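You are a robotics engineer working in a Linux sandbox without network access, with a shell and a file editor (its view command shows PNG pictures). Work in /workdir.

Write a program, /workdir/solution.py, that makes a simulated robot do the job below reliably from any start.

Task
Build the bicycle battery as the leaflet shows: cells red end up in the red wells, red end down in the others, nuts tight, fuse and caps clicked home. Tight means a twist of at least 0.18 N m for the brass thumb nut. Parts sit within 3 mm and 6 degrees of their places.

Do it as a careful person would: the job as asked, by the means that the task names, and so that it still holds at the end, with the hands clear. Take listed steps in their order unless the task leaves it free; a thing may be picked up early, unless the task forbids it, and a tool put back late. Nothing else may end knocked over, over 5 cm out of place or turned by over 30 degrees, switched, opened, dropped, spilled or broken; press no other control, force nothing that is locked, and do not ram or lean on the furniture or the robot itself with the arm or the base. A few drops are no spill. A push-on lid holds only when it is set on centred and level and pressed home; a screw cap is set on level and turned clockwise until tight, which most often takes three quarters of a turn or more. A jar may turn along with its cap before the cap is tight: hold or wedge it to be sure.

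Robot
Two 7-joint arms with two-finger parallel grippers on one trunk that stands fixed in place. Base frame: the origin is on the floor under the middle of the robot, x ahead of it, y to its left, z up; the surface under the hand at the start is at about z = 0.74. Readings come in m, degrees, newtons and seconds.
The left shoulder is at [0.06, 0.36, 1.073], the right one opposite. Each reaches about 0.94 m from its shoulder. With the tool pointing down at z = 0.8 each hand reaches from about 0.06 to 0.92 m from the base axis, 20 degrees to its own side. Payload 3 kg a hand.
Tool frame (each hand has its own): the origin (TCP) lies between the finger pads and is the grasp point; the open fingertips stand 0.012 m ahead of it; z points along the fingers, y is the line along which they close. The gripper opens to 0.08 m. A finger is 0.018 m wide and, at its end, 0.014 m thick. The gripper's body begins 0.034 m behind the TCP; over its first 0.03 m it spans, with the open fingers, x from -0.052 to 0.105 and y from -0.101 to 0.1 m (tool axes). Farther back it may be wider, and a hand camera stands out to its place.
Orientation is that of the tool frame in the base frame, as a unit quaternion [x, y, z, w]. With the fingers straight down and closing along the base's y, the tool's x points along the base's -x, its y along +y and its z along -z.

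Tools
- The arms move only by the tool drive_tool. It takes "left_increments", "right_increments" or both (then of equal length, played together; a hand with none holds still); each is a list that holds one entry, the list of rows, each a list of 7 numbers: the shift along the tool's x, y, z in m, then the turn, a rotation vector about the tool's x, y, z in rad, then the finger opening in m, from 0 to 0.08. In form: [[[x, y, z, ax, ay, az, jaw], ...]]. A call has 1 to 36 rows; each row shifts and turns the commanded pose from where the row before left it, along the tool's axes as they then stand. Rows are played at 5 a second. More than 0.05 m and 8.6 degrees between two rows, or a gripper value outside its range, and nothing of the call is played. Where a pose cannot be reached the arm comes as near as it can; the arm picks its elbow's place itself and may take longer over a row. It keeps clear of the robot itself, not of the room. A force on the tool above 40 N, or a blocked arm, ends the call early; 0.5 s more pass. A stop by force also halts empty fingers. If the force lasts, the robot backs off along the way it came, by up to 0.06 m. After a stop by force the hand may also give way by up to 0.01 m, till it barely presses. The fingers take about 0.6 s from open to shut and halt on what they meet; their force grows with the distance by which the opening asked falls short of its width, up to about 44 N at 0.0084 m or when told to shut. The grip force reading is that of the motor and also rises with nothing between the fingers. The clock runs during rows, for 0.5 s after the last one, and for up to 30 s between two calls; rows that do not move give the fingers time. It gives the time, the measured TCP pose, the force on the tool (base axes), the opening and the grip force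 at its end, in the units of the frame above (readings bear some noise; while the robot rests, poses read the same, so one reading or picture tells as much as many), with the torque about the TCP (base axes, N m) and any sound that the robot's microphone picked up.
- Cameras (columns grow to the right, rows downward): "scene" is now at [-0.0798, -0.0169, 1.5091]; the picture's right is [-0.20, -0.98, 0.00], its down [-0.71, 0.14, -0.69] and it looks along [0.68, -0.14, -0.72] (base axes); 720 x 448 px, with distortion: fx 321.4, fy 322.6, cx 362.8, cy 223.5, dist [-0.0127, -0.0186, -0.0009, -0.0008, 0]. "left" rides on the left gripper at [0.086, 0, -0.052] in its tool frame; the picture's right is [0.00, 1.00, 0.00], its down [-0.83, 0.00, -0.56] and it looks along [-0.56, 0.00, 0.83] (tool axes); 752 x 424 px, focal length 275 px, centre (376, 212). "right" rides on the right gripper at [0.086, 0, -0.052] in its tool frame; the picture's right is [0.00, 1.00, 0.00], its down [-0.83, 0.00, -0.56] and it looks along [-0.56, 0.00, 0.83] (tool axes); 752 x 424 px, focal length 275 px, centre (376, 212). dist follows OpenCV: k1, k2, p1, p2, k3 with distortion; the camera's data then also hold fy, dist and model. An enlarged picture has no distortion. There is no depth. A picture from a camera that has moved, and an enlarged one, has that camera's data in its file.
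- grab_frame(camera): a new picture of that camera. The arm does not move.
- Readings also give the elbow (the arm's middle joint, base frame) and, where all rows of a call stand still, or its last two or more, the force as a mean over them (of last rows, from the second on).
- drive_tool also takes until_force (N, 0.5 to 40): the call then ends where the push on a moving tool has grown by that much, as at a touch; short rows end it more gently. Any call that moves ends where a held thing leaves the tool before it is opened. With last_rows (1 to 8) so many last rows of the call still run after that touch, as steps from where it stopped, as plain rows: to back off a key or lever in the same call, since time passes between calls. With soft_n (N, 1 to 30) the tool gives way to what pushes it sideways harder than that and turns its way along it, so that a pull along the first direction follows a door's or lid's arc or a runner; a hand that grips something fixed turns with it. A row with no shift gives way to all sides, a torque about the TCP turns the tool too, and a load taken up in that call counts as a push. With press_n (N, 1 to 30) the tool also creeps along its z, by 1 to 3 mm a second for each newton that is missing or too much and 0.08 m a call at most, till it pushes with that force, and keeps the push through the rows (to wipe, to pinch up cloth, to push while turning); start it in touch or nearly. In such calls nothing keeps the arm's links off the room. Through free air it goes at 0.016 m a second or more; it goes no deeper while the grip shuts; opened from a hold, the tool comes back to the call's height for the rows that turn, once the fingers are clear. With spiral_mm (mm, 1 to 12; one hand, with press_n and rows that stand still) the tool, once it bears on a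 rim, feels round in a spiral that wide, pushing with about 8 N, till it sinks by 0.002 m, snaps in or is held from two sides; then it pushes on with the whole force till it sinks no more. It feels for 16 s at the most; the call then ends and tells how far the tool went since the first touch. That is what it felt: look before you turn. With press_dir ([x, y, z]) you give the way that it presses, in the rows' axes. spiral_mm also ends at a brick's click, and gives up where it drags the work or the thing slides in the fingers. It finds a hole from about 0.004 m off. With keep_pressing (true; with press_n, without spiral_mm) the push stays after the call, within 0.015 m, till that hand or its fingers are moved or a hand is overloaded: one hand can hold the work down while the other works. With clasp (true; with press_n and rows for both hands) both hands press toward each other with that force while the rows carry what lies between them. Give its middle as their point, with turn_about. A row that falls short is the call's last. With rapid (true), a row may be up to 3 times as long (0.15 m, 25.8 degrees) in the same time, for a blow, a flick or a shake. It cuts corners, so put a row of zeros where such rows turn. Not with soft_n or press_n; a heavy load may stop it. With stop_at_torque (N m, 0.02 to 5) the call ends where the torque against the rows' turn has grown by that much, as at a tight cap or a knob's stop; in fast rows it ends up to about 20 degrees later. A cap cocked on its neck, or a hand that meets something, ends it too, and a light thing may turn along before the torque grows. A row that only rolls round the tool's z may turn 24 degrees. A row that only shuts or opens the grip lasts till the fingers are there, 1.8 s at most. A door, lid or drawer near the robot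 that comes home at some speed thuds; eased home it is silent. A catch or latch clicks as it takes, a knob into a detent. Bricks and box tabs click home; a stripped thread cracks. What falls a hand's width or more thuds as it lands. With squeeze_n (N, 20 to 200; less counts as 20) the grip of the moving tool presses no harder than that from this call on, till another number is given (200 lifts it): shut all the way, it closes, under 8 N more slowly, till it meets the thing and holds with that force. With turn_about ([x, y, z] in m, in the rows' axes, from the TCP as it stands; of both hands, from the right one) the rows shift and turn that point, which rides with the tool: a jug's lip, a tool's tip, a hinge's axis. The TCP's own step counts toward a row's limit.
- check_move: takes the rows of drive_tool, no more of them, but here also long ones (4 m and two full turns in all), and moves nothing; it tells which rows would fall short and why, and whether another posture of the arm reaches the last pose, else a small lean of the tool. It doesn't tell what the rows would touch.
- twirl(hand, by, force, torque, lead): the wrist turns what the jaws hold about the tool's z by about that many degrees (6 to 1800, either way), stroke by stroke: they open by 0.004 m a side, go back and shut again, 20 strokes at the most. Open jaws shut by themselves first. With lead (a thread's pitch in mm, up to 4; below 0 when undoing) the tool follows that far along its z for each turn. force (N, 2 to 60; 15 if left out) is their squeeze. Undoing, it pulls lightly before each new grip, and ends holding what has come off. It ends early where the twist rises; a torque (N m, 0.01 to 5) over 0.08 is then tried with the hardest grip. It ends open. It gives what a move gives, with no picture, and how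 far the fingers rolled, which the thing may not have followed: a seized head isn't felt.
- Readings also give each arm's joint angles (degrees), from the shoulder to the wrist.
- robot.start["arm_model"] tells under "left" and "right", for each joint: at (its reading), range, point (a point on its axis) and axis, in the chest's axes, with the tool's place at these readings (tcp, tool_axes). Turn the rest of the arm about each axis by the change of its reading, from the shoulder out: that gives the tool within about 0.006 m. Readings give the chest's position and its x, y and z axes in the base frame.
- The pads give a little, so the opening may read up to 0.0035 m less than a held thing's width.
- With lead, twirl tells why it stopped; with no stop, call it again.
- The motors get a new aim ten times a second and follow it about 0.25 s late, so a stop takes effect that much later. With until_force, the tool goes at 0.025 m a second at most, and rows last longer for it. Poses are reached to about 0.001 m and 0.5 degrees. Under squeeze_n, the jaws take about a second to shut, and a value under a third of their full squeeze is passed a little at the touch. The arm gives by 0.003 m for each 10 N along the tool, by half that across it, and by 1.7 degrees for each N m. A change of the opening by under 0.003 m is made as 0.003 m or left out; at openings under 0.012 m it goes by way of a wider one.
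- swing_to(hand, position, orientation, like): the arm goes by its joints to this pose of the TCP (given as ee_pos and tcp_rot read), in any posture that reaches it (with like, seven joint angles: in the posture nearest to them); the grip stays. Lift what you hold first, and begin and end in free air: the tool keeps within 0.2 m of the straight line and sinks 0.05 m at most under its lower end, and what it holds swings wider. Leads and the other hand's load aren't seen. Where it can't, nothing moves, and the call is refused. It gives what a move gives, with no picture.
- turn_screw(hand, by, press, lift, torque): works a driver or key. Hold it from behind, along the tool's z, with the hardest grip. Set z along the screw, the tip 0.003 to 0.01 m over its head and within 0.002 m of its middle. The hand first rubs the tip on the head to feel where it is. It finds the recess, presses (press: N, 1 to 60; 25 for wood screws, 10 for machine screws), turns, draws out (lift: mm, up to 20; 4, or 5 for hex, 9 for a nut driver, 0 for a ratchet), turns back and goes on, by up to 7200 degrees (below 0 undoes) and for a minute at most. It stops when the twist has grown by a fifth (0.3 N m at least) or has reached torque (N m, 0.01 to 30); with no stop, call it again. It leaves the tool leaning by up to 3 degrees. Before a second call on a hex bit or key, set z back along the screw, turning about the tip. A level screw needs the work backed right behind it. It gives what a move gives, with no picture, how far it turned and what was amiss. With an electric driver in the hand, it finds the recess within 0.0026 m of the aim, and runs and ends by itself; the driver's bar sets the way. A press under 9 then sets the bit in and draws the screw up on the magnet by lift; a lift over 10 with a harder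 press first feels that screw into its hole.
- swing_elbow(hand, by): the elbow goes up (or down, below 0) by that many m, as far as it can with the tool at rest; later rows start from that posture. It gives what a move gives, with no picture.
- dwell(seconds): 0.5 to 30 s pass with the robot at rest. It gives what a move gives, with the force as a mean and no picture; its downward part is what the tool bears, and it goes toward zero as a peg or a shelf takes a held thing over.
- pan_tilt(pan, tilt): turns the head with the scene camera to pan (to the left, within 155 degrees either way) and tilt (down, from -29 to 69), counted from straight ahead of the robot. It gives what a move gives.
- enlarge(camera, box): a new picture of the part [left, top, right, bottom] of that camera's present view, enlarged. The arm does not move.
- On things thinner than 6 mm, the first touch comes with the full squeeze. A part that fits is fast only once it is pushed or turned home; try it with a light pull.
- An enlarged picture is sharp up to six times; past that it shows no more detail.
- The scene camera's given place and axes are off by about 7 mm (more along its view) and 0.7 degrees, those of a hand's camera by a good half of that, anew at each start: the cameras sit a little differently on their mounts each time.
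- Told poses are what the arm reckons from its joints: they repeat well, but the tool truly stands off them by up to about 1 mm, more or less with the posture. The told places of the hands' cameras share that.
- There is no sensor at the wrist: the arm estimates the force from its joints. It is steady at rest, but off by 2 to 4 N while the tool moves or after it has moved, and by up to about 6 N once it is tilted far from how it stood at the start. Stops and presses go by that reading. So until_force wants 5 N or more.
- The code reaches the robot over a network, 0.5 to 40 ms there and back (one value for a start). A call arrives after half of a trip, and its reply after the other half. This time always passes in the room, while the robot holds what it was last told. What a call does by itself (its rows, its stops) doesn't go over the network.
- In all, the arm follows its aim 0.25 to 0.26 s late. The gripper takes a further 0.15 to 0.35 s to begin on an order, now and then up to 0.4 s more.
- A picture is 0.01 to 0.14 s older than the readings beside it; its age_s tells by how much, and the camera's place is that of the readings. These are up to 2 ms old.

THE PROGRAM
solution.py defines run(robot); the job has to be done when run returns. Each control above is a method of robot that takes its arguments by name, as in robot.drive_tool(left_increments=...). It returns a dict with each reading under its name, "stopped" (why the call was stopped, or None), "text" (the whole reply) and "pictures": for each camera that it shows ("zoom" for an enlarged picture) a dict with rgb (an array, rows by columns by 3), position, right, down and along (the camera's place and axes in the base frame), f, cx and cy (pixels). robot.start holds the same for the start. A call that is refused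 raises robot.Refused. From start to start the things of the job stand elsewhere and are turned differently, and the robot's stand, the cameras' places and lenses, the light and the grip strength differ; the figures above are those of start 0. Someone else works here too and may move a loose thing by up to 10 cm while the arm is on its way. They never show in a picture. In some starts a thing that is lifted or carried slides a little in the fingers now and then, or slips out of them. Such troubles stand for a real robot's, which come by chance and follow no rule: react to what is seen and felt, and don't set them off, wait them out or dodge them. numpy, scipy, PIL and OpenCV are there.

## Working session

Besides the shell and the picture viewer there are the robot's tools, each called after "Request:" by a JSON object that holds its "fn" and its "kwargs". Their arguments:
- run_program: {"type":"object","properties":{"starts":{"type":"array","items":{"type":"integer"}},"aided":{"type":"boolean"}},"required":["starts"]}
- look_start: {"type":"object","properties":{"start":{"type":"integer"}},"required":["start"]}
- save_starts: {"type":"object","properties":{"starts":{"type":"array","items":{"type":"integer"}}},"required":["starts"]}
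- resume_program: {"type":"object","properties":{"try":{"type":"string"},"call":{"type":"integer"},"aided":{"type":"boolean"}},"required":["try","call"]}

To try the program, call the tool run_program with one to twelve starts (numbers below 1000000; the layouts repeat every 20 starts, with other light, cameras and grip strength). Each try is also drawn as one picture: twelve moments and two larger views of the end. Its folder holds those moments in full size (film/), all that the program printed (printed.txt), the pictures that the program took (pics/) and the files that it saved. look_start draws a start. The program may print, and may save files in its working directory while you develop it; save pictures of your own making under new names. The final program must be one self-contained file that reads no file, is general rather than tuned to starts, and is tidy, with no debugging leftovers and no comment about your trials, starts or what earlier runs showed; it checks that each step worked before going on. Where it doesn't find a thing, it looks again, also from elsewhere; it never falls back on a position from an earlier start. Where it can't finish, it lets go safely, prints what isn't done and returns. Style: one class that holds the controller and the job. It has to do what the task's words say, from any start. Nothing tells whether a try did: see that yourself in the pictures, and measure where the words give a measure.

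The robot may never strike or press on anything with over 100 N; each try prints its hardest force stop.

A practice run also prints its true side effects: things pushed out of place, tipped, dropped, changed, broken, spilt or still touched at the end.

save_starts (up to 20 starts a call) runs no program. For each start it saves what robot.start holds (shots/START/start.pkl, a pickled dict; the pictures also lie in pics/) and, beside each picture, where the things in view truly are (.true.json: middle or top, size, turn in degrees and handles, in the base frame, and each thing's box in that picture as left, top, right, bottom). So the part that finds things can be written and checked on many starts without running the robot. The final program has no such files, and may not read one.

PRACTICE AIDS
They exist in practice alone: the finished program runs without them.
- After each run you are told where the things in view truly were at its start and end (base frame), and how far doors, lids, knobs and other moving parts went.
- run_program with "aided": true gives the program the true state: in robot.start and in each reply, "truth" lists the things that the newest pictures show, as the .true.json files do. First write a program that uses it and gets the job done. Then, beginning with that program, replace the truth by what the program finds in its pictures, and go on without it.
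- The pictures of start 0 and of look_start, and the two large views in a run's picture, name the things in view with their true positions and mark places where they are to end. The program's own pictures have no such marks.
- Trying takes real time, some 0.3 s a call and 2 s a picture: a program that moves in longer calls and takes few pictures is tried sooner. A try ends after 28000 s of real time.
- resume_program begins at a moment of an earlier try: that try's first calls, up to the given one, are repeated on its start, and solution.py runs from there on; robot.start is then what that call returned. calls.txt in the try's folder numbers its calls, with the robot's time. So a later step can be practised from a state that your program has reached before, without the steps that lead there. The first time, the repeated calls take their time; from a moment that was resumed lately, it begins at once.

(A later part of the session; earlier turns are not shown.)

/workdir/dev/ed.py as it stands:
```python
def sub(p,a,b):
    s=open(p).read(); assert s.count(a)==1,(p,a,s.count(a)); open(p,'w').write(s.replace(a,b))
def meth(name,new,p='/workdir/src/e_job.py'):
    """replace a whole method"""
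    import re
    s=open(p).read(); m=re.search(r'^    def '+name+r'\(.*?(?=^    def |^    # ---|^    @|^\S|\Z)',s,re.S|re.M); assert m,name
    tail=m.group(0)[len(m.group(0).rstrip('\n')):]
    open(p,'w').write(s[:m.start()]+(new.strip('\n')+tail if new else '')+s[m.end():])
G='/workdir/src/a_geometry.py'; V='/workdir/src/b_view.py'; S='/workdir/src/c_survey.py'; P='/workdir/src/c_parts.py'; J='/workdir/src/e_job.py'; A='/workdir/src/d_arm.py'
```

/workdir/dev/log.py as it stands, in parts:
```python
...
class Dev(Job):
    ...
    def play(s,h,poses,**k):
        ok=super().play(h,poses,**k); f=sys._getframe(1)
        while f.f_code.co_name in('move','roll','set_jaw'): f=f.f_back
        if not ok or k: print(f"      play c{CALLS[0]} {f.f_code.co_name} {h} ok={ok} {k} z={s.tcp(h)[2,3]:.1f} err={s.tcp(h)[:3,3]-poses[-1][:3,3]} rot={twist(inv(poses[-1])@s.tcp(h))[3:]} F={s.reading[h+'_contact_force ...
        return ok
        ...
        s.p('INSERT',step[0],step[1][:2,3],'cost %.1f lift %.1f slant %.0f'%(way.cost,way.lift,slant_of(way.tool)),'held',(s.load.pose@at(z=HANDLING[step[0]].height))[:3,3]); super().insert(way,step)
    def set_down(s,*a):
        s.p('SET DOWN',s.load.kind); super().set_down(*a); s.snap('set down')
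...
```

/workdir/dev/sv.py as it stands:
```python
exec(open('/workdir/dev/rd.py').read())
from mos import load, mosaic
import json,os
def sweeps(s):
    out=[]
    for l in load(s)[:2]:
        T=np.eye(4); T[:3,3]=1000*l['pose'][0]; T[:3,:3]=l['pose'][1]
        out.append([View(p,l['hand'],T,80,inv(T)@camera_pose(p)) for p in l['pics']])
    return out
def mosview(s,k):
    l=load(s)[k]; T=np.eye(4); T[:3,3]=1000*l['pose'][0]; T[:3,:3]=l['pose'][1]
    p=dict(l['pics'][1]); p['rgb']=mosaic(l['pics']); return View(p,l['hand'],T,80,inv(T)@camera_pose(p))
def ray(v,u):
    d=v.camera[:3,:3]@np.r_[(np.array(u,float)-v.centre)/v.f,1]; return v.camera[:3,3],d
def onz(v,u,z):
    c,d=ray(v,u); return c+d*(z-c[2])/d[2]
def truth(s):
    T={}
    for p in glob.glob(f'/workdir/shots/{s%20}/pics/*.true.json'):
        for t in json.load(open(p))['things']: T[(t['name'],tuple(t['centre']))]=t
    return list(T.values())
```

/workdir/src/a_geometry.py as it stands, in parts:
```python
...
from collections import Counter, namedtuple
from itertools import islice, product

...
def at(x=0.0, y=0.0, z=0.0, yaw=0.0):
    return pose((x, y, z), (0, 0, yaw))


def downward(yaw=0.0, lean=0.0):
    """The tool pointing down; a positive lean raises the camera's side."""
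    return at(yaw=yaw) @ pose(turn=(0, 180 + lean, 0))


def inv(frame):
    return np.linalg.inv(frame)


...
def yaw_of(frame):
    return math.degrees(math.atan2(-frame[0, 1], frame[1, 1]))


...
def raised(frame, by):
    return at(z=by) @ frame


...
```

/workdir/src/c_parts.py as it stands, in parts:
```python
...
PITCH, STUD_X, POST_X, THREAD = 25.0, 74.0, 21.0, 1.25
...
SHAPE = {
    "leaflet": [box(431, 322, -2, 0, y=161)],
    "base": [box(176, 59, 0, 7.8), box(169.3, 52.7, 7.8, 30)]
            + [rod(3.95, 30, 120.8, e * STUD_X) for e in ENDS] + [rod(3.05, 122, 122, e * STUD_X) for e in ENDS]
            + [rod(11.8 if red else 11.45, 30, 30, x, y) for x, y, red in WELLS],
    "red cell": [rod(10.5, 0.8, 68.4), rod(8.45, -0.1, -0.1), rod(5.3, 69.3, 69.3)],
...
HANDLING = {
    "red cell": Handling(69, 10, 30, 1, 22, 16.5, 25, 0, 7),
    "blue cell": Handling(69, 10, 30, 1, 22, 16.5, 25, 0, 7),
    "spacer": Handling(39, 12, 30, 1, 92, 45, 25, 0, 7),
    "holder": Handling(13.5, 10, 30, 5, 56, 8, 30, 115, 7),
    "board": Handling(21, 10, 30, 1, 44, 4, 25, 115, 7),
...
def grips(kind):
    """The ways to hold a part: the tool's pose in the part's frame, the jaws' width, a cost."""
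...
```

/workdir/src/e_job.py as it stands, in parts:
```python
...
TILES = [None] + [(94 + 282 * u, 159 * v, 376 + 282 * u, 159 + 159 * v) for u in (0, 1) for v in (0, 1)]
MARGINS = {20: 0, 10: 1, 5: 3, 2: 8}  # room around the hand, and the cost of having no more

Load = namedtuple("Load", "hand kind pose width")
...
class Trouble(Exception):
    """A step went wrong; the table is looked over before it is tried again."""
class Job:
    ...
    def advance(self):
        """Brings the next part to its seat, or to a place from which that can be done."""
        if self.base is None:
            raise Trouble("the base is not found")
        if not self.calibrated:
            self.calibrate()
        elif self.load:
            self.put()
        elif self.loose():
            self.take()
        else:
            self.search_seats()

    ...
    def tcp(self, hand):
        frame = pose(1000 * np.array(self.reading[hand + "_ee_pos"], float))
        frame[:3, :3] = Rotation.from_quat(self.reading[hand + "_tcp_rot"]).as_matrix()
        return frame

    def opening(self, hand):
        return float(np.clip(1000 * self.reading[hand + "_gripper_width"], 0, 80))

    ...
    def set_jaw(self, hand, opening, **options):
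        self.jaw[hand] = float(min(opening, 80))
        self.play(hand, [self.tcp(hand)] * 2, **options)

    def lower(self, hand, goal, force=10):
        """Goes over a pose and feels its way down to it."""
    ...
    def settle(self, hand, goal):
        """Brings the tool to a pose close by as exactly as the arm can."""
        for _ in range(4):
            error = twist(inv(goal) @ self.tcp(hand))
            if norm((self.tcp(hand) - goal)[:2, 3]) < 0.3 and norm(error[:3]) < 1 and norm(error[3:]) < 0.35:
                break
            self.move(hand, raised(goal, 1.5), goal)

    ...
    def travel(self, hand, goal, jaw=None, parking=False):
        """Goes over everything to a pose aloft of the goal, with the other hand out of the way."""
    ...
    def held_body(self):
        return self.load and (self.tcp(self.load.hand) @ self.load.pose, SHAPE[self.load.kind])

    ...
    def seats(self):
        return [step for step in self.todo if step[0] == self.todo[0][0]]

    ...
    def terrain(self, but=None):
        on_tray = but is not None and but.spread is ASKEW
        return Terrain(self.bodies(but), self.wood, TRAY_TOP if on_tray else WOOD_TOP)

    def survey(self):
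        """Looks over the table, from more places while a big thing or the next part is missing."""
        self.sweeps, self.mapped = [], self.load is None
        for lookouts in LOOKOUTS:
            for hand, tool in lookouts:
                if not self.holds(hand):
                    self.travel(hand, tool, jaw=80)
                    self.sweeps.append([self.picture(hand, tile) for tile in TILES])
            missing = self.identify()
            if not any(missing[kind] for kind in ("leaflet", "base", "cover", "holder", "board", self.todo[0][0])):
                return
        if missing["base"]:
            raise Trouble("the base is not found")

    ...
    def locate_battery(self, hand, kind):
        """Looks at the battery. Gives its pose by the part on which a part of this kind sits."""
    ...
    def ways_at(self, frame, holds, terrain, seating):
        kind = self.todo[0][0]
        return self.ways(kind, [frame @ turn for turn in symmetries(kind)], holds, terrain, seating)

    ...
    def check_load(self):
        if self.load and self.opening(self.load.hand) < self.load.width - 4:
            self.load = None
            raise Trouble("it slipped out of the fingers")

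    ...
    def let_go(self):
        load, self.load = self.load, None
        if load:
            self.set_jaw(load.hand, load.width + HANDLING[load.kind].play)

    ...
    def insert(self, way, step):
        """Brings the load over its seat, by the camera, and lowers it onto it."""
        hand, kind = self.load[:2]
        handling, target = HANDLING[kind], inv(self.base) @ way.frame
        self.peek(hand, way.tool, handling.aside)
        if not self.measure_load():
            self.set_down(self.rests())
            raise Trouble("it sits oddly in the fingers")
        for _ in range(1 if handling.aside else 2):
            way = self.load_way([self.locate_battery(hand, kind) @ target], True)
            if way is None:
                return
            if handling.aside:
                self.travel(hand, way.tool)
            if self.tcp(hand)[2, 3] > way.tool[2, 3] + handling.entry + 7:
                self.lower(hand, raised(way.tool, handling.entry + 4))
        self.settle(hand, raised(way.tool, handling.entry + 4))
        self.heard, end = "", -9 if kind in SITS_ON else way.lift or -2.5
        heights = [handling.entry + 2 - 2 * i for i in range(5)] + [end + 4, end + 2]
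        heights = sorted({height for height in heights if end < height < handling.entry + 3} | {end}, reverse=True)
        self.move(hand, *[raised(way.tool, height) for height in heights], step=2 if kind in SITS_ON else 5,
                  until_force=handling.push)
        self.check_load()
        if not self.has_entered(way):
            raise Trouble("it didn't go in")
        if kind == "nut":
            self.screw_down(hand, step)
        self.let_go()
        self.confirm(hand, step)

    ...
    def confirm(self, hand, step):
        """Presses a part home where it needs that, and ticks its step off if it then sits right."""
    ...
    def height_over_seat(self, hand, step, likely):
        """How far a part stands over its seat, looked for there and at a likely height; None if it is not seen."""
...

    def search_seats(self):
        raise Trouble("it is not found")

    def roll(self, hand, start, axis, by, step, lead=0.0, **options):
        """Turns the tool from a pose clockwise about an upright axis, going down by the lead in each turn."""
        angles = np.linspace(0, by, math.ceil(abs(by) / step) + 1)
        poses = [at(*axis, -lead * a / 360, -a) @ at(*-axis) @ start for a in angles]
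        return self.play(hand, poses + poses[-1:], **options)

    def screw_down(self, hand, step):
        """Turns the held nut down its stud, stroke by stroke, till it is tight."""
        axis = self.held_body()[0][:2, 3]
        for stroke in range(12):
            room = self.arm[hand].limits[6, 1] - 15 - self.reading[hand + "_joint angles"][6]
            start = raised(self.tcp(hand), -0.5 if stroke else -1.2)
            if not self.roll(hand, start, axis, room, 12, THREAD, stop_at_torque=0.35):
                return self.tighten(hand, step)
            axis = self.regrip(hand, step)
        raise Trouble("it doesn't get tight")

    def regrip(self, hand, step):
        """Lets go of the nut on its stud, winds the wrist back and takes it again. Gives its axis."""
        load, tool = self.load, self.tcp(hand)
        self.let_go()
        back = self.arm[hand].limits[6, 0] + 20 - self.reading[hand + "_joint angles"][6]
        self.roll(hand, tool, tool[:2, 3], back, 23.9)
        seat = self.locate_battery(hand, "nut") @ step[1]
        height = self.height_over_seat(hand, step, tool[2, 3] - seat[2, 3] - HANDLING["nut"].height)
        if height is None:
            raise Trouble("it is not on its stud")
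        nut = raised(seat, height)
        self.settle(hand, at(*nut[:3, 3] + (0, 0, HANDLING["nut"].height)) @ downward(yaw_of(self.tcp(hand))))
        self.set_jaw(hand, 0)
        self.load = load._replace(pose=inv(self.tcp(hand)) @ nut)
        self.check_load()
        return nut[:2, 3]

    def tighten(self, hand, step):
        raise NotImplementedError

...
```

```bash
cd /workdir; cat > /tmp/e.py <<'EOF'
exec(open('/workdir/dev/ed.py').read())
meth('search_seats','''
    def search_seats(self):
        """Looks whether the part that is missing from the table is on a seat, and goes on with it there."""
        kind = self.todo[0][0]
        for step in self.seats():
            ways = self.ways_at(self.base @ step[1], grips(kind), self.terrain(), True)
            if ways:
                (hand, index), way = min(ways.items(), key=lambda item: item[1].cost)
                self.travel(hand, way.tool, jaw=grips(kind)[index].width + HANDLING[kind].play)
                self.locate_battery(hand, kind)
                if self.height_over_seat(hand, step, HANDLING[kind].entry) is not None:
                    if kind == "nut":
                        self.screw_down(hand, step)
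                    return self.confirm(hand, step)
        raise Trouble("it is not found")

    # ------------------------------------------------------------------------------ the nuts
''')
meth('screw_down','''
    def screw_down(self, hand, step):
        """Turns a nut down its stud, stroke by stroke, till it is tight.

        The twist is the torque that goes when the jaws open. The fingers slide round a tight nut
        before the battery turns along.
        """
        for _ in range(16):
            if not self.load:
                self.regrip(hand, step)
            axis = self.held_body()[0][:2, 3]
            room = self.arm[hand].limits[6, 1] - 25 - self.reading[hand + "_joint angles"][6]
            if not self.roll(hand, raised(self.tcp(hand), -0.7), axis, room, 12, THREAD, stop_at_torque=0.3):
                self.roll(hand, self.tcp(hand), axis, 12, 3)
            torque = self.reading[hand + "_ft_torque"][2]
            self.let_go()
            if torque - self.reading[hand + "_ft_torque"][2] > TIGHT:
                return
        raise Trouble("it doesn't get tight")
''')
meth('regrip','''
    def regrip(self, hand, step):
        """Winds the open hand back and takes the nut on its stud."""
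        tool, handling = self.tcp(hand), HANDLING["nut"]
        back = self.arm[hand].limits[6, 0] + 20 - self.reading[hand + "_joint angles"][6]
        self.roll(hand, tool, tool[:2, 3], min(back, -1), 23.9)
        seat = self.locate_battery(hand, "nut") @ step[1]
        height = self.height_over_seat(hand, step, min((tool - seat)[2, 3] - handling.height, handling.entry))
        if height is None:
            raise Trouble("it is not on its stud")
        nut = raised(seat, height)
        goal = at(*nut[:3, 3] + (0, 0, handling.height)) @ downward(yaw_of(self.tcp(hand)))
        if self.tcp(hand)[2, 3] > goal[2, 3] + 4:
            self.lower(hand, raised(goal, 2))
        self.settle(hand, goal)
        self.set_jaw(hand, 0, squeeze_n=handling.squeeze)
        self.load = Load(hand, "nut", inv(self.tcp(hand)) @ nut, 2 * SHAPE["nut"][0].half_x)
        self.check_load()
''')
meth('tighten','')
sub(J,'MARGINS = {','TIGHT = 0.21  # N m, with a margin\nMARGINS = {')
sub(J,'''                    self.travel(hand, tool, jaw=80)
                    self.sweeps''','''                    with suppress(Trouble):
                        self.travel(hand, tool, jaw=80)
                    self.sweeps''')
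sub(G,'from itertools','from contextlib import suppress\nfrom itertools')
sub('/workdir/dev/log.py',"jaw={s.opening(h):.1f} {str","jaw={s.opening(h):.1f}/{s.reading[h+'_gripper_force']:.0f}N {str")
sub('/workdir/dev/log.py',"    def set_down(s,*a):","""    def let_go(s):
        l=s.load
        if l: a=np.array(s.reading[l.hand+'_ft_torque'])
        super().let_go()
        if l and l.kind=='nut': print('      >> twist %.2f'%(a[2]-s.reading[l.hand+'_ft_torque'][2]),a-s.reading[l.hand+'_ft_torque'],'yaw %.1f'%yaw_of(s.base))
    def set_down(s,*a):""")
EOF
python3 /tmp/e.py; tail -60 src/e_job.py | head -12; tail -8 src/e_job.py; python3 dev/lg.py 019 state 489; ./mk dev/log.py /tmp/state.py
```

```text
        kind = self.todo[0][0]
        for step in self.seats():
            ways = self.ways_at(self.base @ step[1], grips(kind), self.terrain(), True)
            if ways:
                (hand, index), way = min(ways.items(), key=lambda item: item[1].cost)
                self.travel(hand, way.tool, jaw=grips(kind)[index].width + HANDLING[kind].play)
                self.locate_battery(hand, kind)
                if self.height_over_seat(hand, step, HANDLING[kind].entry) is not None:
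                    if kind == "nut":
                        self.screw_down(hand, step)
                    return self.confirm(hand, step)
        raise Trouble("it is not found")
            self.lower(hand, raised(goal, 2))
        self.settle(hand, goal)
        self.set_jaw(hand, 0, squeeze_n=handling.squeeze)
        self.load = Load(hand, "nut", inv(self.tcp(hand)) @ nut, 2 * SHAPE["nut"][0].half_x)
        self.check_load()

def run(robot):
    Job(robot).run()
```

```bash
cd /workdir; python3 - <<'EOF'
p='src/e_job.py'; s=open(p).read(); s=s.replace('self.check_load()\n\ndef run','self.check_load()\n\n\ndef run'); open(p,'w').write(s)
EOF
./mk dev/log.py /tmp/state.py
```

```text
(no output)
```

Request:
{"fn": "resume_program", "kwargs": {"try": "019_start0", "call": 489}}

```text
start 0: the program ran to its end; ended at 1148 s after 226 calls; force stops 0; side effects: none; picture: runs/020_start0/film.png
truly, at the start (base frame, m): battery base middle [0.638, -0.197, 0.801], turned -105.0 degrees; lithium cell middle [0.685, 0.04, 0.78], turned -105.0 degrees; lithium cell middle [0.721, 0.173, 0.78], turned -105.0 degrees; lithium cell middle [0.746, 0.071, 0.78], turned -105.0 degrees; lithium cell middle [0.709, 0.129, 0.78], turned -105.0 degrees; lithium cell middle [0.734, 0.027, 0.78], turned -105.0 degrees; lithium cell middle [0.769, 0.16, 0.78], turned -105.0 degrees; lithium cell middle [0.697, 0.084, 0.78], turned -105.0 degrees; lithium cell middle [0.722, -0.017, 0.78], turned -105.0 degrees; lithium cell middle [0.757, 0.116, 0.78], turned -105.0 degrees; lithium cell middle [0.673, -0.004, 0.78], turned -105.0 degrees; cell holder middle [0.473, -0.425, 0.759], turned -13.0 degrees; contact board middle [0.593, -0.453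, 0.765], turned -104.0 degrees; battery cover middle [0.766, -0.216, 0.797], turned 70.0 degrees; spacer tube middle [0.599, 0.143, 0.758], turned -121.0 degrees; spacer tube middle [0.449, -0.153, 0.758], turned -1.0 degrees
truly, at the end (base frame, m): battery base middle [0.637, -0.189, 0.801], turned -105.0 degrees; battery cover middle [0.637, -0.189, 0.805], turned 75.0 degrees; brass thumb nut middle [0.618, -0.261, 0.861], turned -40.0 degrees; brass thumb nut middle [0.657, -0.118, 0.861], turned -21.0 degrees; socket cap middle [0.632, -0.209, 0.862], turned 123.0 degrees; socket cap middle [0.643, -0.169, 0.862], turned 142.0 degrees
 0.04 0.  ]
[1114s c691] INSERT cap [-21.   0.] cost 2.4 lift 0.0 slant 0 held [-0.35 -0.16 -0.02]
      fit#89 measure_load v52 s=0.90 n=102 d=[-0.02 -0.    0.01] r=[0.04 0.   0.  ]
      fit#90 locate_battery v53 s=0.85 n=255 d=[ 0.45 -0.29 -0.11] r=[-0.02 -0.01  0.43]
      fit#91 locate_battery v53 s=0.91 n=143 d=[ 0.04  0.07 -0.13] r=[-0. -0.  0.]
      play c695 lower right ok=True {'until_force': 10} z=880.0 err=[-0.67 -0.06  0.03] rot=[-0.02  0.05 -0.08] F=[0.6, -0.9, 2.1] T=[0.17, 0.16, 0.18] jaw=18.7/26N None
      fit#92 locate_battery v54 s=0.84 n=213 d=[-0.23 -0.19  0.07] r=[-0.02 -0.01 -0.1 ]
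      fit#93 locate_battery v54 s=0.91 n=106 d=[ 0.1   0.32 -0.15] r=[-0.   -0.    0.02]
      play c699 insert right ok=True {'until_force': 24} z=869.8 err=[0.37 0.09 9.83] rot=[0.62 0.13 0.25] F=[-1.9, -1.4, 17.7] T=[0.1, 0.28, 0.13] jaw=18.7/27N None
      fit#94 measure_load v55 s=0.90 n=102 d=[-0.05 -0.02  0.09] r=[0.05 0.18 0.  ]
      fit#95 height_over_seat v56 s=0.98 n=127 d=[ 0.71 -0.02  1.56] r=[-0.15  0.22 -0.  ]
      fit#96 height_over_seat v56 s=0.98 n=127 d=[ 0.71 -0.04 -1.91] r=[-0.15  0.22 -0.  ]
      fit#97 locate_battery v57 s=0.62 n=365 d=[ 0.28  0.67 -0.45] r=[ 0.01  0.01 -0.09]
      fit#98 locate_battery v57 s=0.62 n=190 d=[ 0.06  0.19 -0.16] r=[-0.01  0.01 -0.03]
      play c707 press right ok=False {'until_force': 18} z=882.8 err=[ 0.24  0.06 15.8 ] rot=[0.   0.   0.27] F=[-1.2, -0.7, 2.9] T=[0.2, -0.02, 0.06] jaw=0.0/13N stopped in row 14 (right hand): the force on the tool changed by as much as was asked; the
      fit#99 height_over_seat v58 s=0.98 n=128 d=[-0.54 -0.42  1.62] r=[0.02 0.18 0.  ]
      fit#100 height_over_seat v58 s=0.97 n=128 d=[-0.57 -0.43 -1.85] r=[ 0.02  0.18 -0.  ]
      fit#101 locate_battery v59 s=0.61 n=365 d=[-0.1  -0.17 -0.41] r=[0.01 0.01 0.1 ]
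      fit#102 locate_battery v59 s=0.66 n=190 d=[-0.01  0.15 -0.15] r=[-0.01  0.01 -0.09]
      >> ['heard: snap']
      play c712 press right ok=False {'until_force': 28} z=881.6 err=[ 1.18 -0.05 14.6 ] rot=[-0.01  0.11  0.12] F=[0.7, -1.3, 3.5] T=[0.37, 0.1, -0.01] jaw=0.0/8N stopped in row 18 (right hand): the force on the tool changed by as much as was asked; the
      fit#103 height_over_seat v60 s=0.98 n=128 d=[-0.51 -0.17  0.39] r=[ 0.    0.23 -0.  ]
      fit#104 height_over_seat v60 s=0.98 n=128 d=[-0.54 -0.18 -3.08] r=[-0.    0.23 -0.  ]
[1145s c714] DONE cap 20 base [ 636.98 -189.19] -105.4
The battery is built.
[1148s c715] END real 929s cpu 13s
```

```bash
cd /workdir; grep -v "fit#" runs/020_start0/printed.txt | cut -c1-210 | sed 's/^      / /'; dev/br 020
```

```text
 play c494 lower right ok=True {'until_force': 10} z=777.7 err=[ 0.47 -0.28 -1.12] rot=[-0.09  0.22  0.33] F=[-1.0, 0.2, 1.9] T=[0.12, 0.02, 0.05] jaw=36.0/0N None
 play c496 lower right ok=True {'until_force': 7} z=754.5 err=[0.54 0.27 0.55] rot=[-0.02 -0.55 -0.17] F=[0.4, -0.4, 2.1] T=[0.16, 0.17, 0.03] jaw=36.0/0N None
[786s c496] GRASP nut right at [457.77  53.84 746.5 ] tilt 0 slant 1 grip [ 0.   0.  13.5] q [ 33.  37.  11. 119. -17.  24.  13.]
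 play c497 grasp right ok=True {'squeeze_n': 40} z=754.5 err=[ 0.  -0.1  0. ] rot=[ 0. -0.  0.] F=[0.7, -0.4, 2.1] T=[0.15, 0.17, 0.03] jaw=24.0/44N None
[790s c499] INSERT nut [74.  0.] cost 1.0 lift 0.0 slant 0 held [ 0.68 -0.15  0.54]
 play c503 lower right ok=True {'until_force': 10} z=879.7 err=[ 0.13  0.71 -0.35] rot=[-0.12 -0.27 -0.02] F=[-0.3, 0.4, 1.4] T=[0.12, 0.13, 0.03] jaw=24.0/44N None
 play c505 insert right ok=False {'until_force': 6} z=876.0 err=[ 0.13 -0.67  9.45] rot=[ 0.11  0.07 -0.46] F=[-0.2, -0.8, 1.7] T=[0.2, 0.2, 0.09] jaw=24.0/44N stopped in row 4 (right hand): the force on t
 play c506 screw_down right ok=True {'stop_at_torque': 0.3} z=875.0 err=[-0.42 -0.03  0.58] rot=[-0.07  0.02  0.44] F=[-0.5, -3.6, 0.7] T=[0.14, 0.0, 0.02] jaw=24.0/44N None
 >> twist 0.02 [-0.07 -0.01  0.02] yaw -105.2
 play c515 regrip right ok=True {'squeeze_n': 40} z=874.1 err=[-0.1 -0.5  0. ] rot=[-0.11 -0.01  0.  ] F=[-0.8, -2.6, 1.2] T=[0.06, 0.13, -0.05] jaw=24.0/44N None
 play c516 screw_down right ok=True {'stop_at_torque': 0.3} z=873.3 err=[-0.14  0.06  0.82] rot=[-0.02  0.07 -0.06] F=[0.2, -0.3, 0.4] T=[0.02, 0.1, -0.1] jaw=24.0/44N None
 >> twist -0.04 [-0.03  0.01 -0.04] yaw -105.5
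 play c524 regrip right ok=True {'squeeze_n': 40} z=874.0 err=[ 0.2 -0.7  0.3] rot=[0.   0.   0.11] F=[-0.2, -3.3, 1.3] T=[0.11, 0.12, -0.05] jaw=23.5/44N None
 play c525 screw_down right ok=True {'stop_at_torque': 0.3} z=872.7 err=[-0.51  0.12  0.32] rot=[ 0.07 -0.08 -0.1 ] F=[-2.8, -3.5, 1.5] T=[0.06, 0.0, 0.05] jaw=22.3/44N None
 >> twist -0.03 [-0.05 -0.01 -0.03] yaw -105.6
 play c530 regrip right ok=True {'squeeze_n': 40} z=872.8 err=[-0.2 -0.5 -0.3] rot=[-0.1  -0.13  0.23] F=[-1.4, -2.6, 0.4] T=[-0.08, 0.1, -0.01] jaw=22.6/43N None
 play c531 screw_down right ok=True {'stop_at_torque': 0.3} z=872.2 err=[-0.2   0.51  1.02] rot=[ 0.06 -0.03  0.01] F=[-0.6, -2.5, 0.5] T=[0.05, 0.08, 0.03] jaw=22.3/44N None
 >> twist -0.02 [ 0.   -0.02 -0.02] yaw -105.5
 play c540 regrip right ok=True {'squeeze_n': 40} z=872.2 err=[ 0.2 -0.6  0. ] rot=[0.   0.   0.11] F=[-0.6, -3.0, 0.7] T=[0.05, -0.03, 0.02] jaw=22.3/44N None
 play c541 screw_down right ok=True {'stop_at_torque': 0.3} z=871.4 err=[-0.96  0.37  0.82] rot=[ 0.06 -0.03 -0.54] F=[0.3, -0.2, 0.7] T=[0.12, -0.03, -0.04] jaw=22.3/44N None
 >> twist -0.03 [ 0.   -0.01 -0.03] yaw -105.5
 play c550 regrip right ok=True {'squeeze_n': 40} z=871.4 err=[-0.1 -0.9  0.1] rot=[-0. -0.  0.] F=[-1.5, -3.1, 1.2] T=[0.21, -0.18, -0.01] jaw=22.3/44N None
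 play c551 screw_down right ok=True {'stop_at_torque': 0.3} z=870.3 err=[-0.56  0.    0.52] rot=[0.05 0.11 0.34] F=[-2.8, -2.1, 2.9] T=[-0.02, 0.05, 0.04] jaw=22.3/44N None
 >> twist 0.03 [ 0.   -0.05  0.03] yaw -105.9
 play c558 regrip right ok=True {'squeeze_n': 40} z=869.4 err=[-0.1 -0.5  0. ] rot=[-0.  0.  0.] F=[-0.1, -1.1, 0.6] T=[0.01, 0.1, 0.05] jaw=22.6/44N None
 play c559 screw_down right ok=True {'stop_at_torque': 0.3} z=868.3 err=[ 0.18 -0.12  0.52] rot=[-0.07 -0.    0.04] F=[-0.5, 0.1, 1.8] T=[0.05, 0.0, -0.08] jaw=22.6/44N None
 >> twist -0.04 [ 0.    0.   -0.04] yaw -106.1
 play c566 regrip right ok=True {'squeeze_n': 40} z=868.7 err=[ 0.  -0.5 -0.1] rot=[-0.  0.  0.] F=[-0.9, -1.4, 1.0] T=[-0.09, -0.04, -0.02] jaw=22.6/44N None
 play c567 screw_down right ok=False {'stop_at_torque': 0.3} z=868.6 err=[-0.7  -0.52  1.52] rot=[  0.22  -0.22 116.52] F=[-2.4, -1.2, 1.9] T=[0.1, 0.07, -0.26] jaw=22.3/44N stopped in row 5 (right hand): 
 >> twist 0.35 [ 0.08 -0.06  0.35] yaw -105.9
[916s c571] DONE nut 17 base [ 638.17 -193.54] -105.9
 play c574 lower right ok=True {'until_force': 10} z=778.9 err=[-0.73  0.1   0.22] rot=[-0.19  0.18 -0.39] F=[-1.0, -1.1, 1.0] T=[0.05, 0.05, 0.01] jaw=36.5/0N None
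 play c576 lower right ok=True {'until_force': 7} z=754.2 err=[0.92 0.08 0.05] rot=[ 0.2  -0.11  0.06] F=[0.0, -0.7, 0.4] T=[0.22, 0.0, 0.13] jaw=36.5/0N None
[928s c576] GRASP nut right at [532.79  45.43 746.7 ] tilt 0 slant 0 grip [ 0.   0.  13.5] q [ 32.  42.   9. 108. -12.  30.   4.]
 play c577 grasp right ok=True {'squeeze_n': 40} z=754.2 err=[0. 0. 0.] rot=[-0.  0.  0.] F=[0.1, -0.6, 0.3] T=[0.22, 0.01, 0.13] jaw=23.8/44N None
[931s c579] INSERT nut [-74.   0.] cost 1.0 lift 0.0 slant 0 held [ 0.46 -0.15  0.16]
 play c583 lower right ok=True {'until_force': 10} z=880.4 err=[0.01 0.75 0.74] rot=[ 0.18 -0.09  0.22] F=[0.3, 0.4, 1.0] T=[-0.1, 0.14, 0.01] jaw=23.8/44N None
 play c588 insert right ok=False {'until_force': 6} z=875.6 err=[-0.41  0.21  9.44] rot=[ 0.18 -0.09 -0.31] F=[0.0, -0.2, 1.1] T=[0.08, 0.1, 0.0] jaw=23.5/44N stopped in row 4 (right hand): the force on th
 play c589 screw_down right ok=True {'stop_at_torque': 0.3} z=874.4 err=[ 0.52 -0.31  0.37] rot=[ 0.19 -0.17 -0.4 ] F=[-1.9, -0.1, 1.6] T=[0.0, -0.11, 0.08] jaw=23.5/44N None
 >> twist -0.04 [-0.03 -0.04 -0.04] yaw -106.1
 play c598 regrip right ok=True {'squeeze_n': 40} z=874.8 err=[ 0.5 -0.4  0. ] rot=[-0.  0.  0.] F=[1.7, -2.7, -0.1] T=[0.2, 0.06, -0.1] jaw=22.3/44N None
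 play c599 screw_down right ok=True {'stop_at_torque': 0.3} z=873.9 err=[-0.8   0.28  0.71] rot=[ 0.11 -0.17  0.1 ] F=[-3.2, 0.1, 0.9] T=[0.31, 0.1, 0.03] jaw=22.3/44N None
 >> twist -0.03 [ 0.05 -0.02 -0.03] yaw -105.9
 play c608 regrip right ok=True {'squeeze_n': 40} z=874.5 err=[0.  0.  0.1] rot=[-0.03  0.11 -0.47] F=[-1.2, -0.1, 1.3] T=[0.09, 0.0, 0.08] jaw=23.3/44N None
 play c609 screw_down right ok=True {'stop_at_torque': 0.3} z=873.4 err=[-0.29 -0.28  0.51] rot=[-0.08  0.14  0.47] F=[3.4, -2.3, 0.9] T=[0.0, 0.17, -0.19] jaw=22.3/44N None
 >> twist -0.05 [-0.03 -0.02 -0.05] yaw -105.8
 play c618 regrip right ok=True {'squeeze_n': 40} z=872.0 err=[ 0.2 -0.7 -0.3] rot=[-0.03  0.11 -0.  ] F=[1.6, -2.8, 0.7] T=[-0.08, 0.16, 0.05] jaw=23.3/44N None
 play c619 screw_down right ok=True {'stop_at_torque': 0.3} z=871.2 err=[-0.19 -0.19  0.8 ] rot=[-0.08 -0.08  0.27] F=[-1.0, 1.1, 1.1] T=[0.02, -0.05, -0.07] jaw=22.3/44N None
 >> twist -0.02 [ 0.   -0.01 -0.02] yaw -105.5
 play c628 regrip right ok=True {'squeeze_n': 40} z=871.2 err=[ 0.3 -0.5 -0.2] rot=[-0.11 -0.03 -0.  ] F=[0.4, -2.4, 1.3] T=[0.18, 0.02, 0.03] jaw=22.6/44N None
 play c629 screw_down right ok=True {'stop_at_torque': 0.3} z=870.6 err=[-0.12  1.24  1.  ] rot=[ 0.24  0.3  -0.12] F=[-2.5, -1.7, 1.6] T=[0.25, 0.33, 0.04] jaw=22.3/44N None
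 >> twist 0.05 [0.06 0.08 0.05] yaw -105.2
 play c638 regrip right ok=True {'squeeze_n': 40} z=871.1 err=[ 0.2 -0.4 -0.2] rot=[-0.11 -0.03 -0.11] F=[-0.5, -2.3, 0.8] T=[0.23, -0.03, -0.07] jaw=22.6/44N None
 play c639 screw_down right ok=True {'stop_at_torque': 0.3} z=870.6 err=[-0.04  0.83  1.1 ] rot=[0.18 0.01 0.37] F=[0.8, 3.9, 0.7] T=[0.18, 0.19, -0.06] jaw=22.3/44N None
 >> twist 0.02 [-0.01 -0.07  0.02] yaw -106.8
 play c648 regrip right ok=True {'squeeze_n': 40} z=870.0 err=[0.1 0.  0.1] rot=[-0.2  -0.16  0.  ] F=[-1.6, 0.9, 0.1] T=[0.05, -0.04, 0.14] jaw=22.3/44N None
 play c649 screw_down right ok=True {'stop_at_torque': 0.3} z=869.1 err=[-1.35 -0.99  0.7 ] rot=[ 0.07 -0.13  0.45] F=[-1.6, -2.5, 1.2] T=[0.11, 0.07, -0.04] jaw=22.3/44N None
 >> twist -0.07 [-0.11  0.03 -0.07] yaw -106.2
 play c658 regrip right ok=True {'squeeze_n': 40} z=869.1 err=[ 0.7  0.  -0.4] rot=[-0.17 -0.28 -0.25] F=[1.3, -1.2, 0.8] T=[-0.02, -0.15, 0.07] jaw=22.6/44N None
 play c659 screw_down right ok=False {'stop_at_torque': 0.3} z=869.0 err=[-0.41 -0.86  1.51] rot=[  0.2   -0.   118.82] F=[-0.3, 0.4, 2.0] T=[0.02, 0.06, -0.25] jaw=22.3/44N stopped in row 4 (right hand): 
 >> twist 0.53 [-0.04 -0.01  0.53] yaw -106.1
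[1067s c663] DONE nut 18 base [ 636.04 -189.02] -106.1
 play c666 lower right ok=True {'until_force': 10} z=780.3 err=[ 0.72 -0.14  1.11] rot=[ 0.15  0.08 -0.2 ] F=[-1.3, -1.4, 1.3] T=[0.17, -0.04, -0.02] jaw=31.7/0N None
 play c668 lower right ok=True {'until_force': 7} z=753.8 err=[-0.33 -0.11 -0.02] rot=[-0.08 -0.32  0.26] F=[0.0, -0.6, 1.1] T=[0.2, 0.08, 0.04] jaw=31.7/0N None
[1081s c668] GRASP cap right at [539.94 -50.49 746.42] tilt 0 slant 0 grip [ 0.  0. 14.] q [ 31.  36.   1. 120.  -3.  23.  65.]
 play c669 grasp right ok=True {'squeeze_n': 30} z=753.7 err=[ 0.   0.  -0.1] rot=[0. 0. 0.] F=[0.0, -0.6, 1.1] T=[0.2, 0.09, 0.04] jaw=18.2/28N None
[1085s c671] INSERT cap [21.  0.] cost 3.0 lift 0.0 slant 0 held [-0.05 -0.15 -0.02]
 play c675 lower right ok=True {'until_force': 10} z=880.2 err=[-0.41  1.09  0.2 ] rot=[-0.5   0.23 -0.05] F=[0.1, -0.8, 2.2] T=[0.24, 0.09, 0.0] jaw=18.2/28N None
 >> ['heard: snap']
 play c679 insert right ok=True {'until_force': 24} z=869.1 err=[ 0.45 -0.15  9.1 ] rot=[ 0.15 -0.39 -0.1 ] F=[-7.4, -3.2, 19.6] T=[0.16, 0.11, 0.02] jaw=18.2/28N None
[1098s c682] DONE cap 19 base [ 636.57 -189.21] -105.8
 play c686 lower right ok=True {'until_force': 10} z=778.0 err=[ 0.52  0.07 -1.09] rot=[-0.22  0.01 -0.23] F=[-0.8, -0.9, 1.6] T=[0.15, -0.01, 0.14] jaw=30.2/0N None
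 play c688 lower right ok=True {'until_force': 7} z=754.0 err=[-0.34  0.4   0.  ] rot=[-0.2   0.02  0.35] F=[-0.1, 0.0, 0.7] T=[0.15, -0.07, 0.11] jaw=30.2/0N None
[1109s c688] GRASP cap right at [ 555.04 -103.29  746.6 ] tilt 0 slant 0 grip [ 0.  0. 14.] q [ 24.  35.   3. 123.  -5.  22.  31.]
 play c689 grasp right ok=True {'squeeze_n': 30} z=754.0 err=[0.  0.1 0. ] rot=[-0.  0. -0.] F=[0.0, 0.1, 0.6] T=[0.14, -0.06, 0.11] jaw=18.7/26N None
[1114s c691] INSERT cap [-21.   0.] cost 2.4 lift 0.0 slant 0 held [-0.35 -0.16 -0.02]
 play c695 lower right ok=True {'until_force': 10} z=880.0 err=[-0.67 -0.06  0.03] rot=[-0.02  0.05 -0.08] F=[0.6, -0.9, 2.1] T=[0.17, 0.16, 0.18] jaw=18.7/26N None
 play c699 insert right ok=True {'until_force': 24} z=869.8 err=[0.37 0.09 9.83] rot=[0.62 0.13 0.25] F=[-1.9, -1.4, 17.7] T=[0.1, 0.28, 0.13] jaw=18.7/27N None
 play c707 press right ok=False {'until_force': 18} z=882.8 err=[ 0.24  0.06 15.8 ] rot=[0.   0.   0.27] F=[-1.2, -0.7, 2.9] T=[0.2, -0.02, 0.06] jaw=0.0/13N stopped in row 14 (right hand): the force on th
 >> ['heard: snap']
 play c712 press right ok=False {'until_force': 28} z=881.6 err=[ 1.18 -0.05 14.6 ] rot=[-0.01  0.11  0.12] F=[0.7, -1.3, 3.5] T=[0.37, 0.1, -0.01] jaw=0.0/8N stopped in row 18 (right hand): the force on t
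[1145s c714] DONE cap 20 base [ 636.98 -189.19] -105.4
The battery is built.
[1148s c715] END real 929s cpu 13s
== /workdir/runs/020_start0/printed.txt
[916s c571] DONE nut 17  T0:80(1.4) T1:80(0.1) <r sl1> G2:86(0.3) <in 0.0> M3:88(0.0) L4:85(0.6) L5:85(0.6) L6:87(0.6) L7:93(0.3) STOP[insert z=876.0] twist 0.02 [-0.07 -0.01  0.02] yaw -105.2 L8:82(0.6) L9:79(0.5) H10:32(z1.2) H11:84(z-0.4) twist -0.04 [-0.03  0.01 -0.04] yaw -105.5 L12:81(0.6) L13:69(0.6) H14:37(z1.0) H15:77(z0.5) twist -0.03 [-0.05 -0.01 -0.03] yaw -105.6 L16:82(0.6) L17:72(0.2) H18:36(z0.5) H19:82(z0.4) twist -0.02 [ 0.   -0.02 -0.02] yaw -105.5 L20:84(0.6) L21:88(0.3) H22:40(z-1.0) H23:74(z-0.1) twist -0.03 [ 0.   -0.01 -0.03] yaw -105.5 L24:84(0.8) L25:81(0.3) H26:81(z2.6) H27:81(z-0.2) twist 0.03 [ 0.   -0.05  0.03] yaw -105.9 L28:84(0.8) L29:66(0.5) H30:74(z1.5) H31:75(z-0.2) twist -0.04 [ 0.    0.   -0.04] yaw -106.1 L32:86(0.6) L33:76(0.2) H34:82(z0.8) H35:82(z1.0) STOP[screw_down z=868.6] twist 0.35 [ 0.08 -0.06  0.35] yaw -105.9 H36:81(z0.6) H37:81(z-2.9)
[1067s c663] DONE nut 18  T38:72(1.8) T39:77(0.5) <r sl0> G40:83(0.7) <in 0.0> M41:86(0.0) L42:83(1.0) L43:96(0.4) L44:81(0.3) L45:95(0.7) STOP[insert z=875.6] twist -0.04 [-0.03 -0.04 -0.04] yaw -106.1 L46:76(0.4) L47:57(0.2) H48:40(z0.9) H49:78(z0.2) twist -0.03 [ 0.05 -0.02 -0.03] yaw -105.9 L50:77(0.4) L51:82(0.8) H52:39(z0.6) H53:79(z0.1) twist -0.05 [-0.03 -0.02 -0.05] yaw -105.8 L54:81(0.3) L55:64(0.2) H56:39(z-0.5) H57:82(z-1.3) twist -0.02 [ 0.   -0.01 -0.02] yaw -105.5 L58:78(0.5) L59:63(0.3) H60:36(z-0.6) H61:79(z0.9) twist 0.05 [0.06 0.08 0.05] yaw -105.2 L62:81(2.4) L63:60(0.2) H64:74(z2.6) H65:73(z-0.4) twist 0.02 [-0.01 -0.07  0.02] yaw -106.8 L66:78(0.5) L67:63(0.6) H68:79(z1.5) H69:79(z-0.2) twist -0.07 [-0.11  0.03 -0.07] yaw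 -106.2 L70:77(0.5) L71:63(0.2) H72:74(z0.8) H73:74(z-0.4) STOP[screw_down z=869.0] twist 0.53 [-0.04 -0.01  0.53] yaw -106.1 H74:84(z0.9) H75:84(z-2.5)
[1098s c682] DONE cap 19  T76:92(1.1) T77:92(0.4) <r sl0> G78:98(0.3) <in 0.0> M79:100(0.0) L80:68(0.8) L81:81(0.1) L82:64(0.2) L83:80(0.1) ['heard: snap'] H84:98(z0.9) H85:98(z-2.6)
[1145s c714] DONE cap 20  T86:92(1.0) T87:96(0.1) <r sl0> G88:92(0.3) <in 0.0> M89:90(0.0) L90:85(0.5) L91:91(0.1) L92:84(0.2) L93:91(0.3) M94:90(0.1) H95:98(z1.6) H96:98(z-1.9) L97:62(0.7) L98:62(0.2) STOP[press z=882.8] H99:98(z1.6) H100:97(z-1.9) L101:61(0.4) L102:66(0.1) ['heard: snap'] STOP[press z=881.6] H103:98(z0.4) H104:98(z-3.1)
The battery is built.
[1148s c715] END real 929s cpu 13s
```

View /workdir/runs/020_start0/film.png

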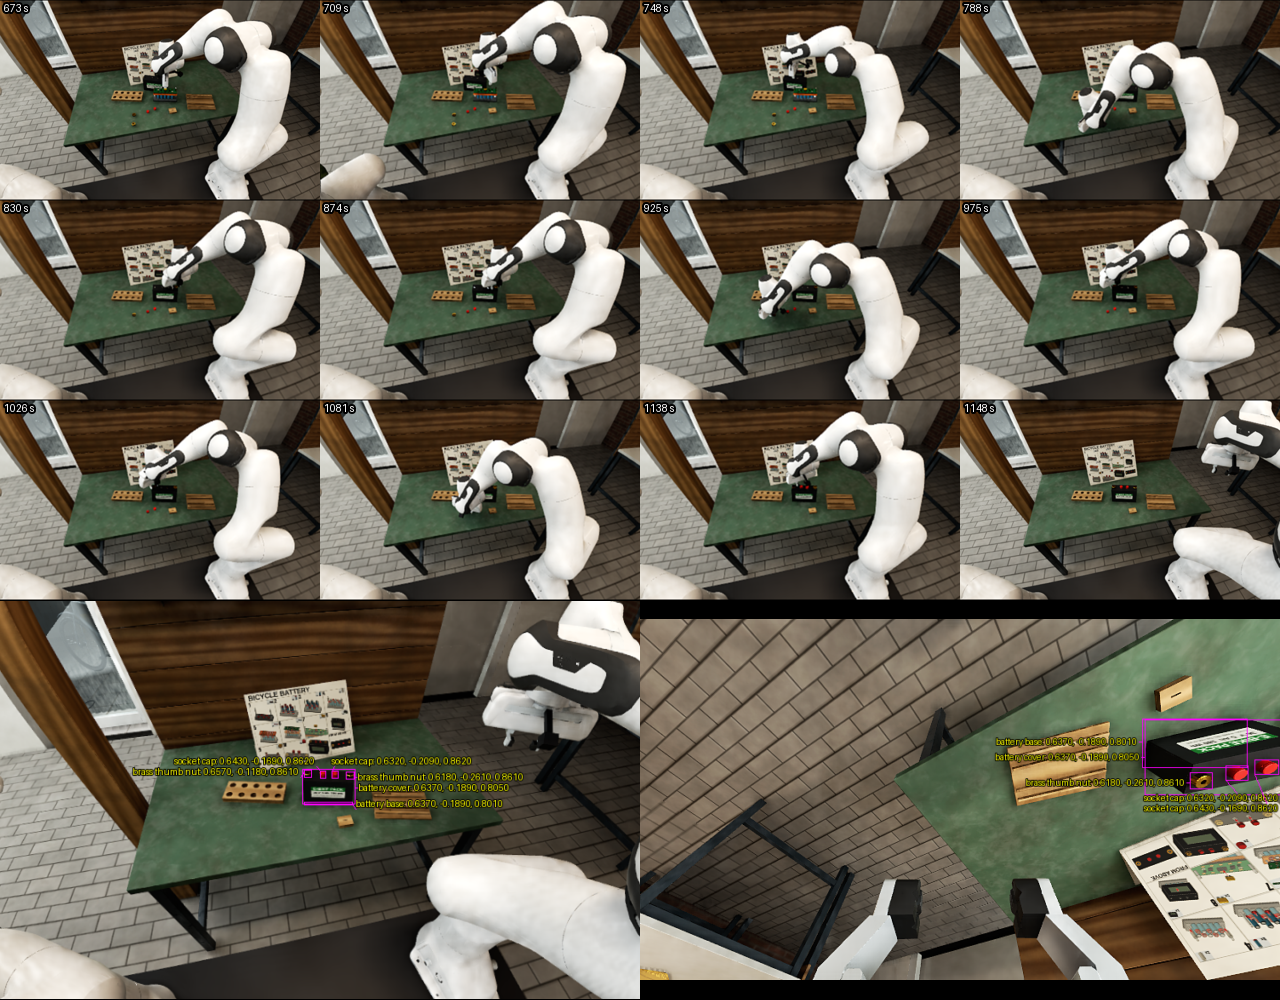

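```bash
cd /workdir; ./mk dev/log.py
```

```text
(no output)
```

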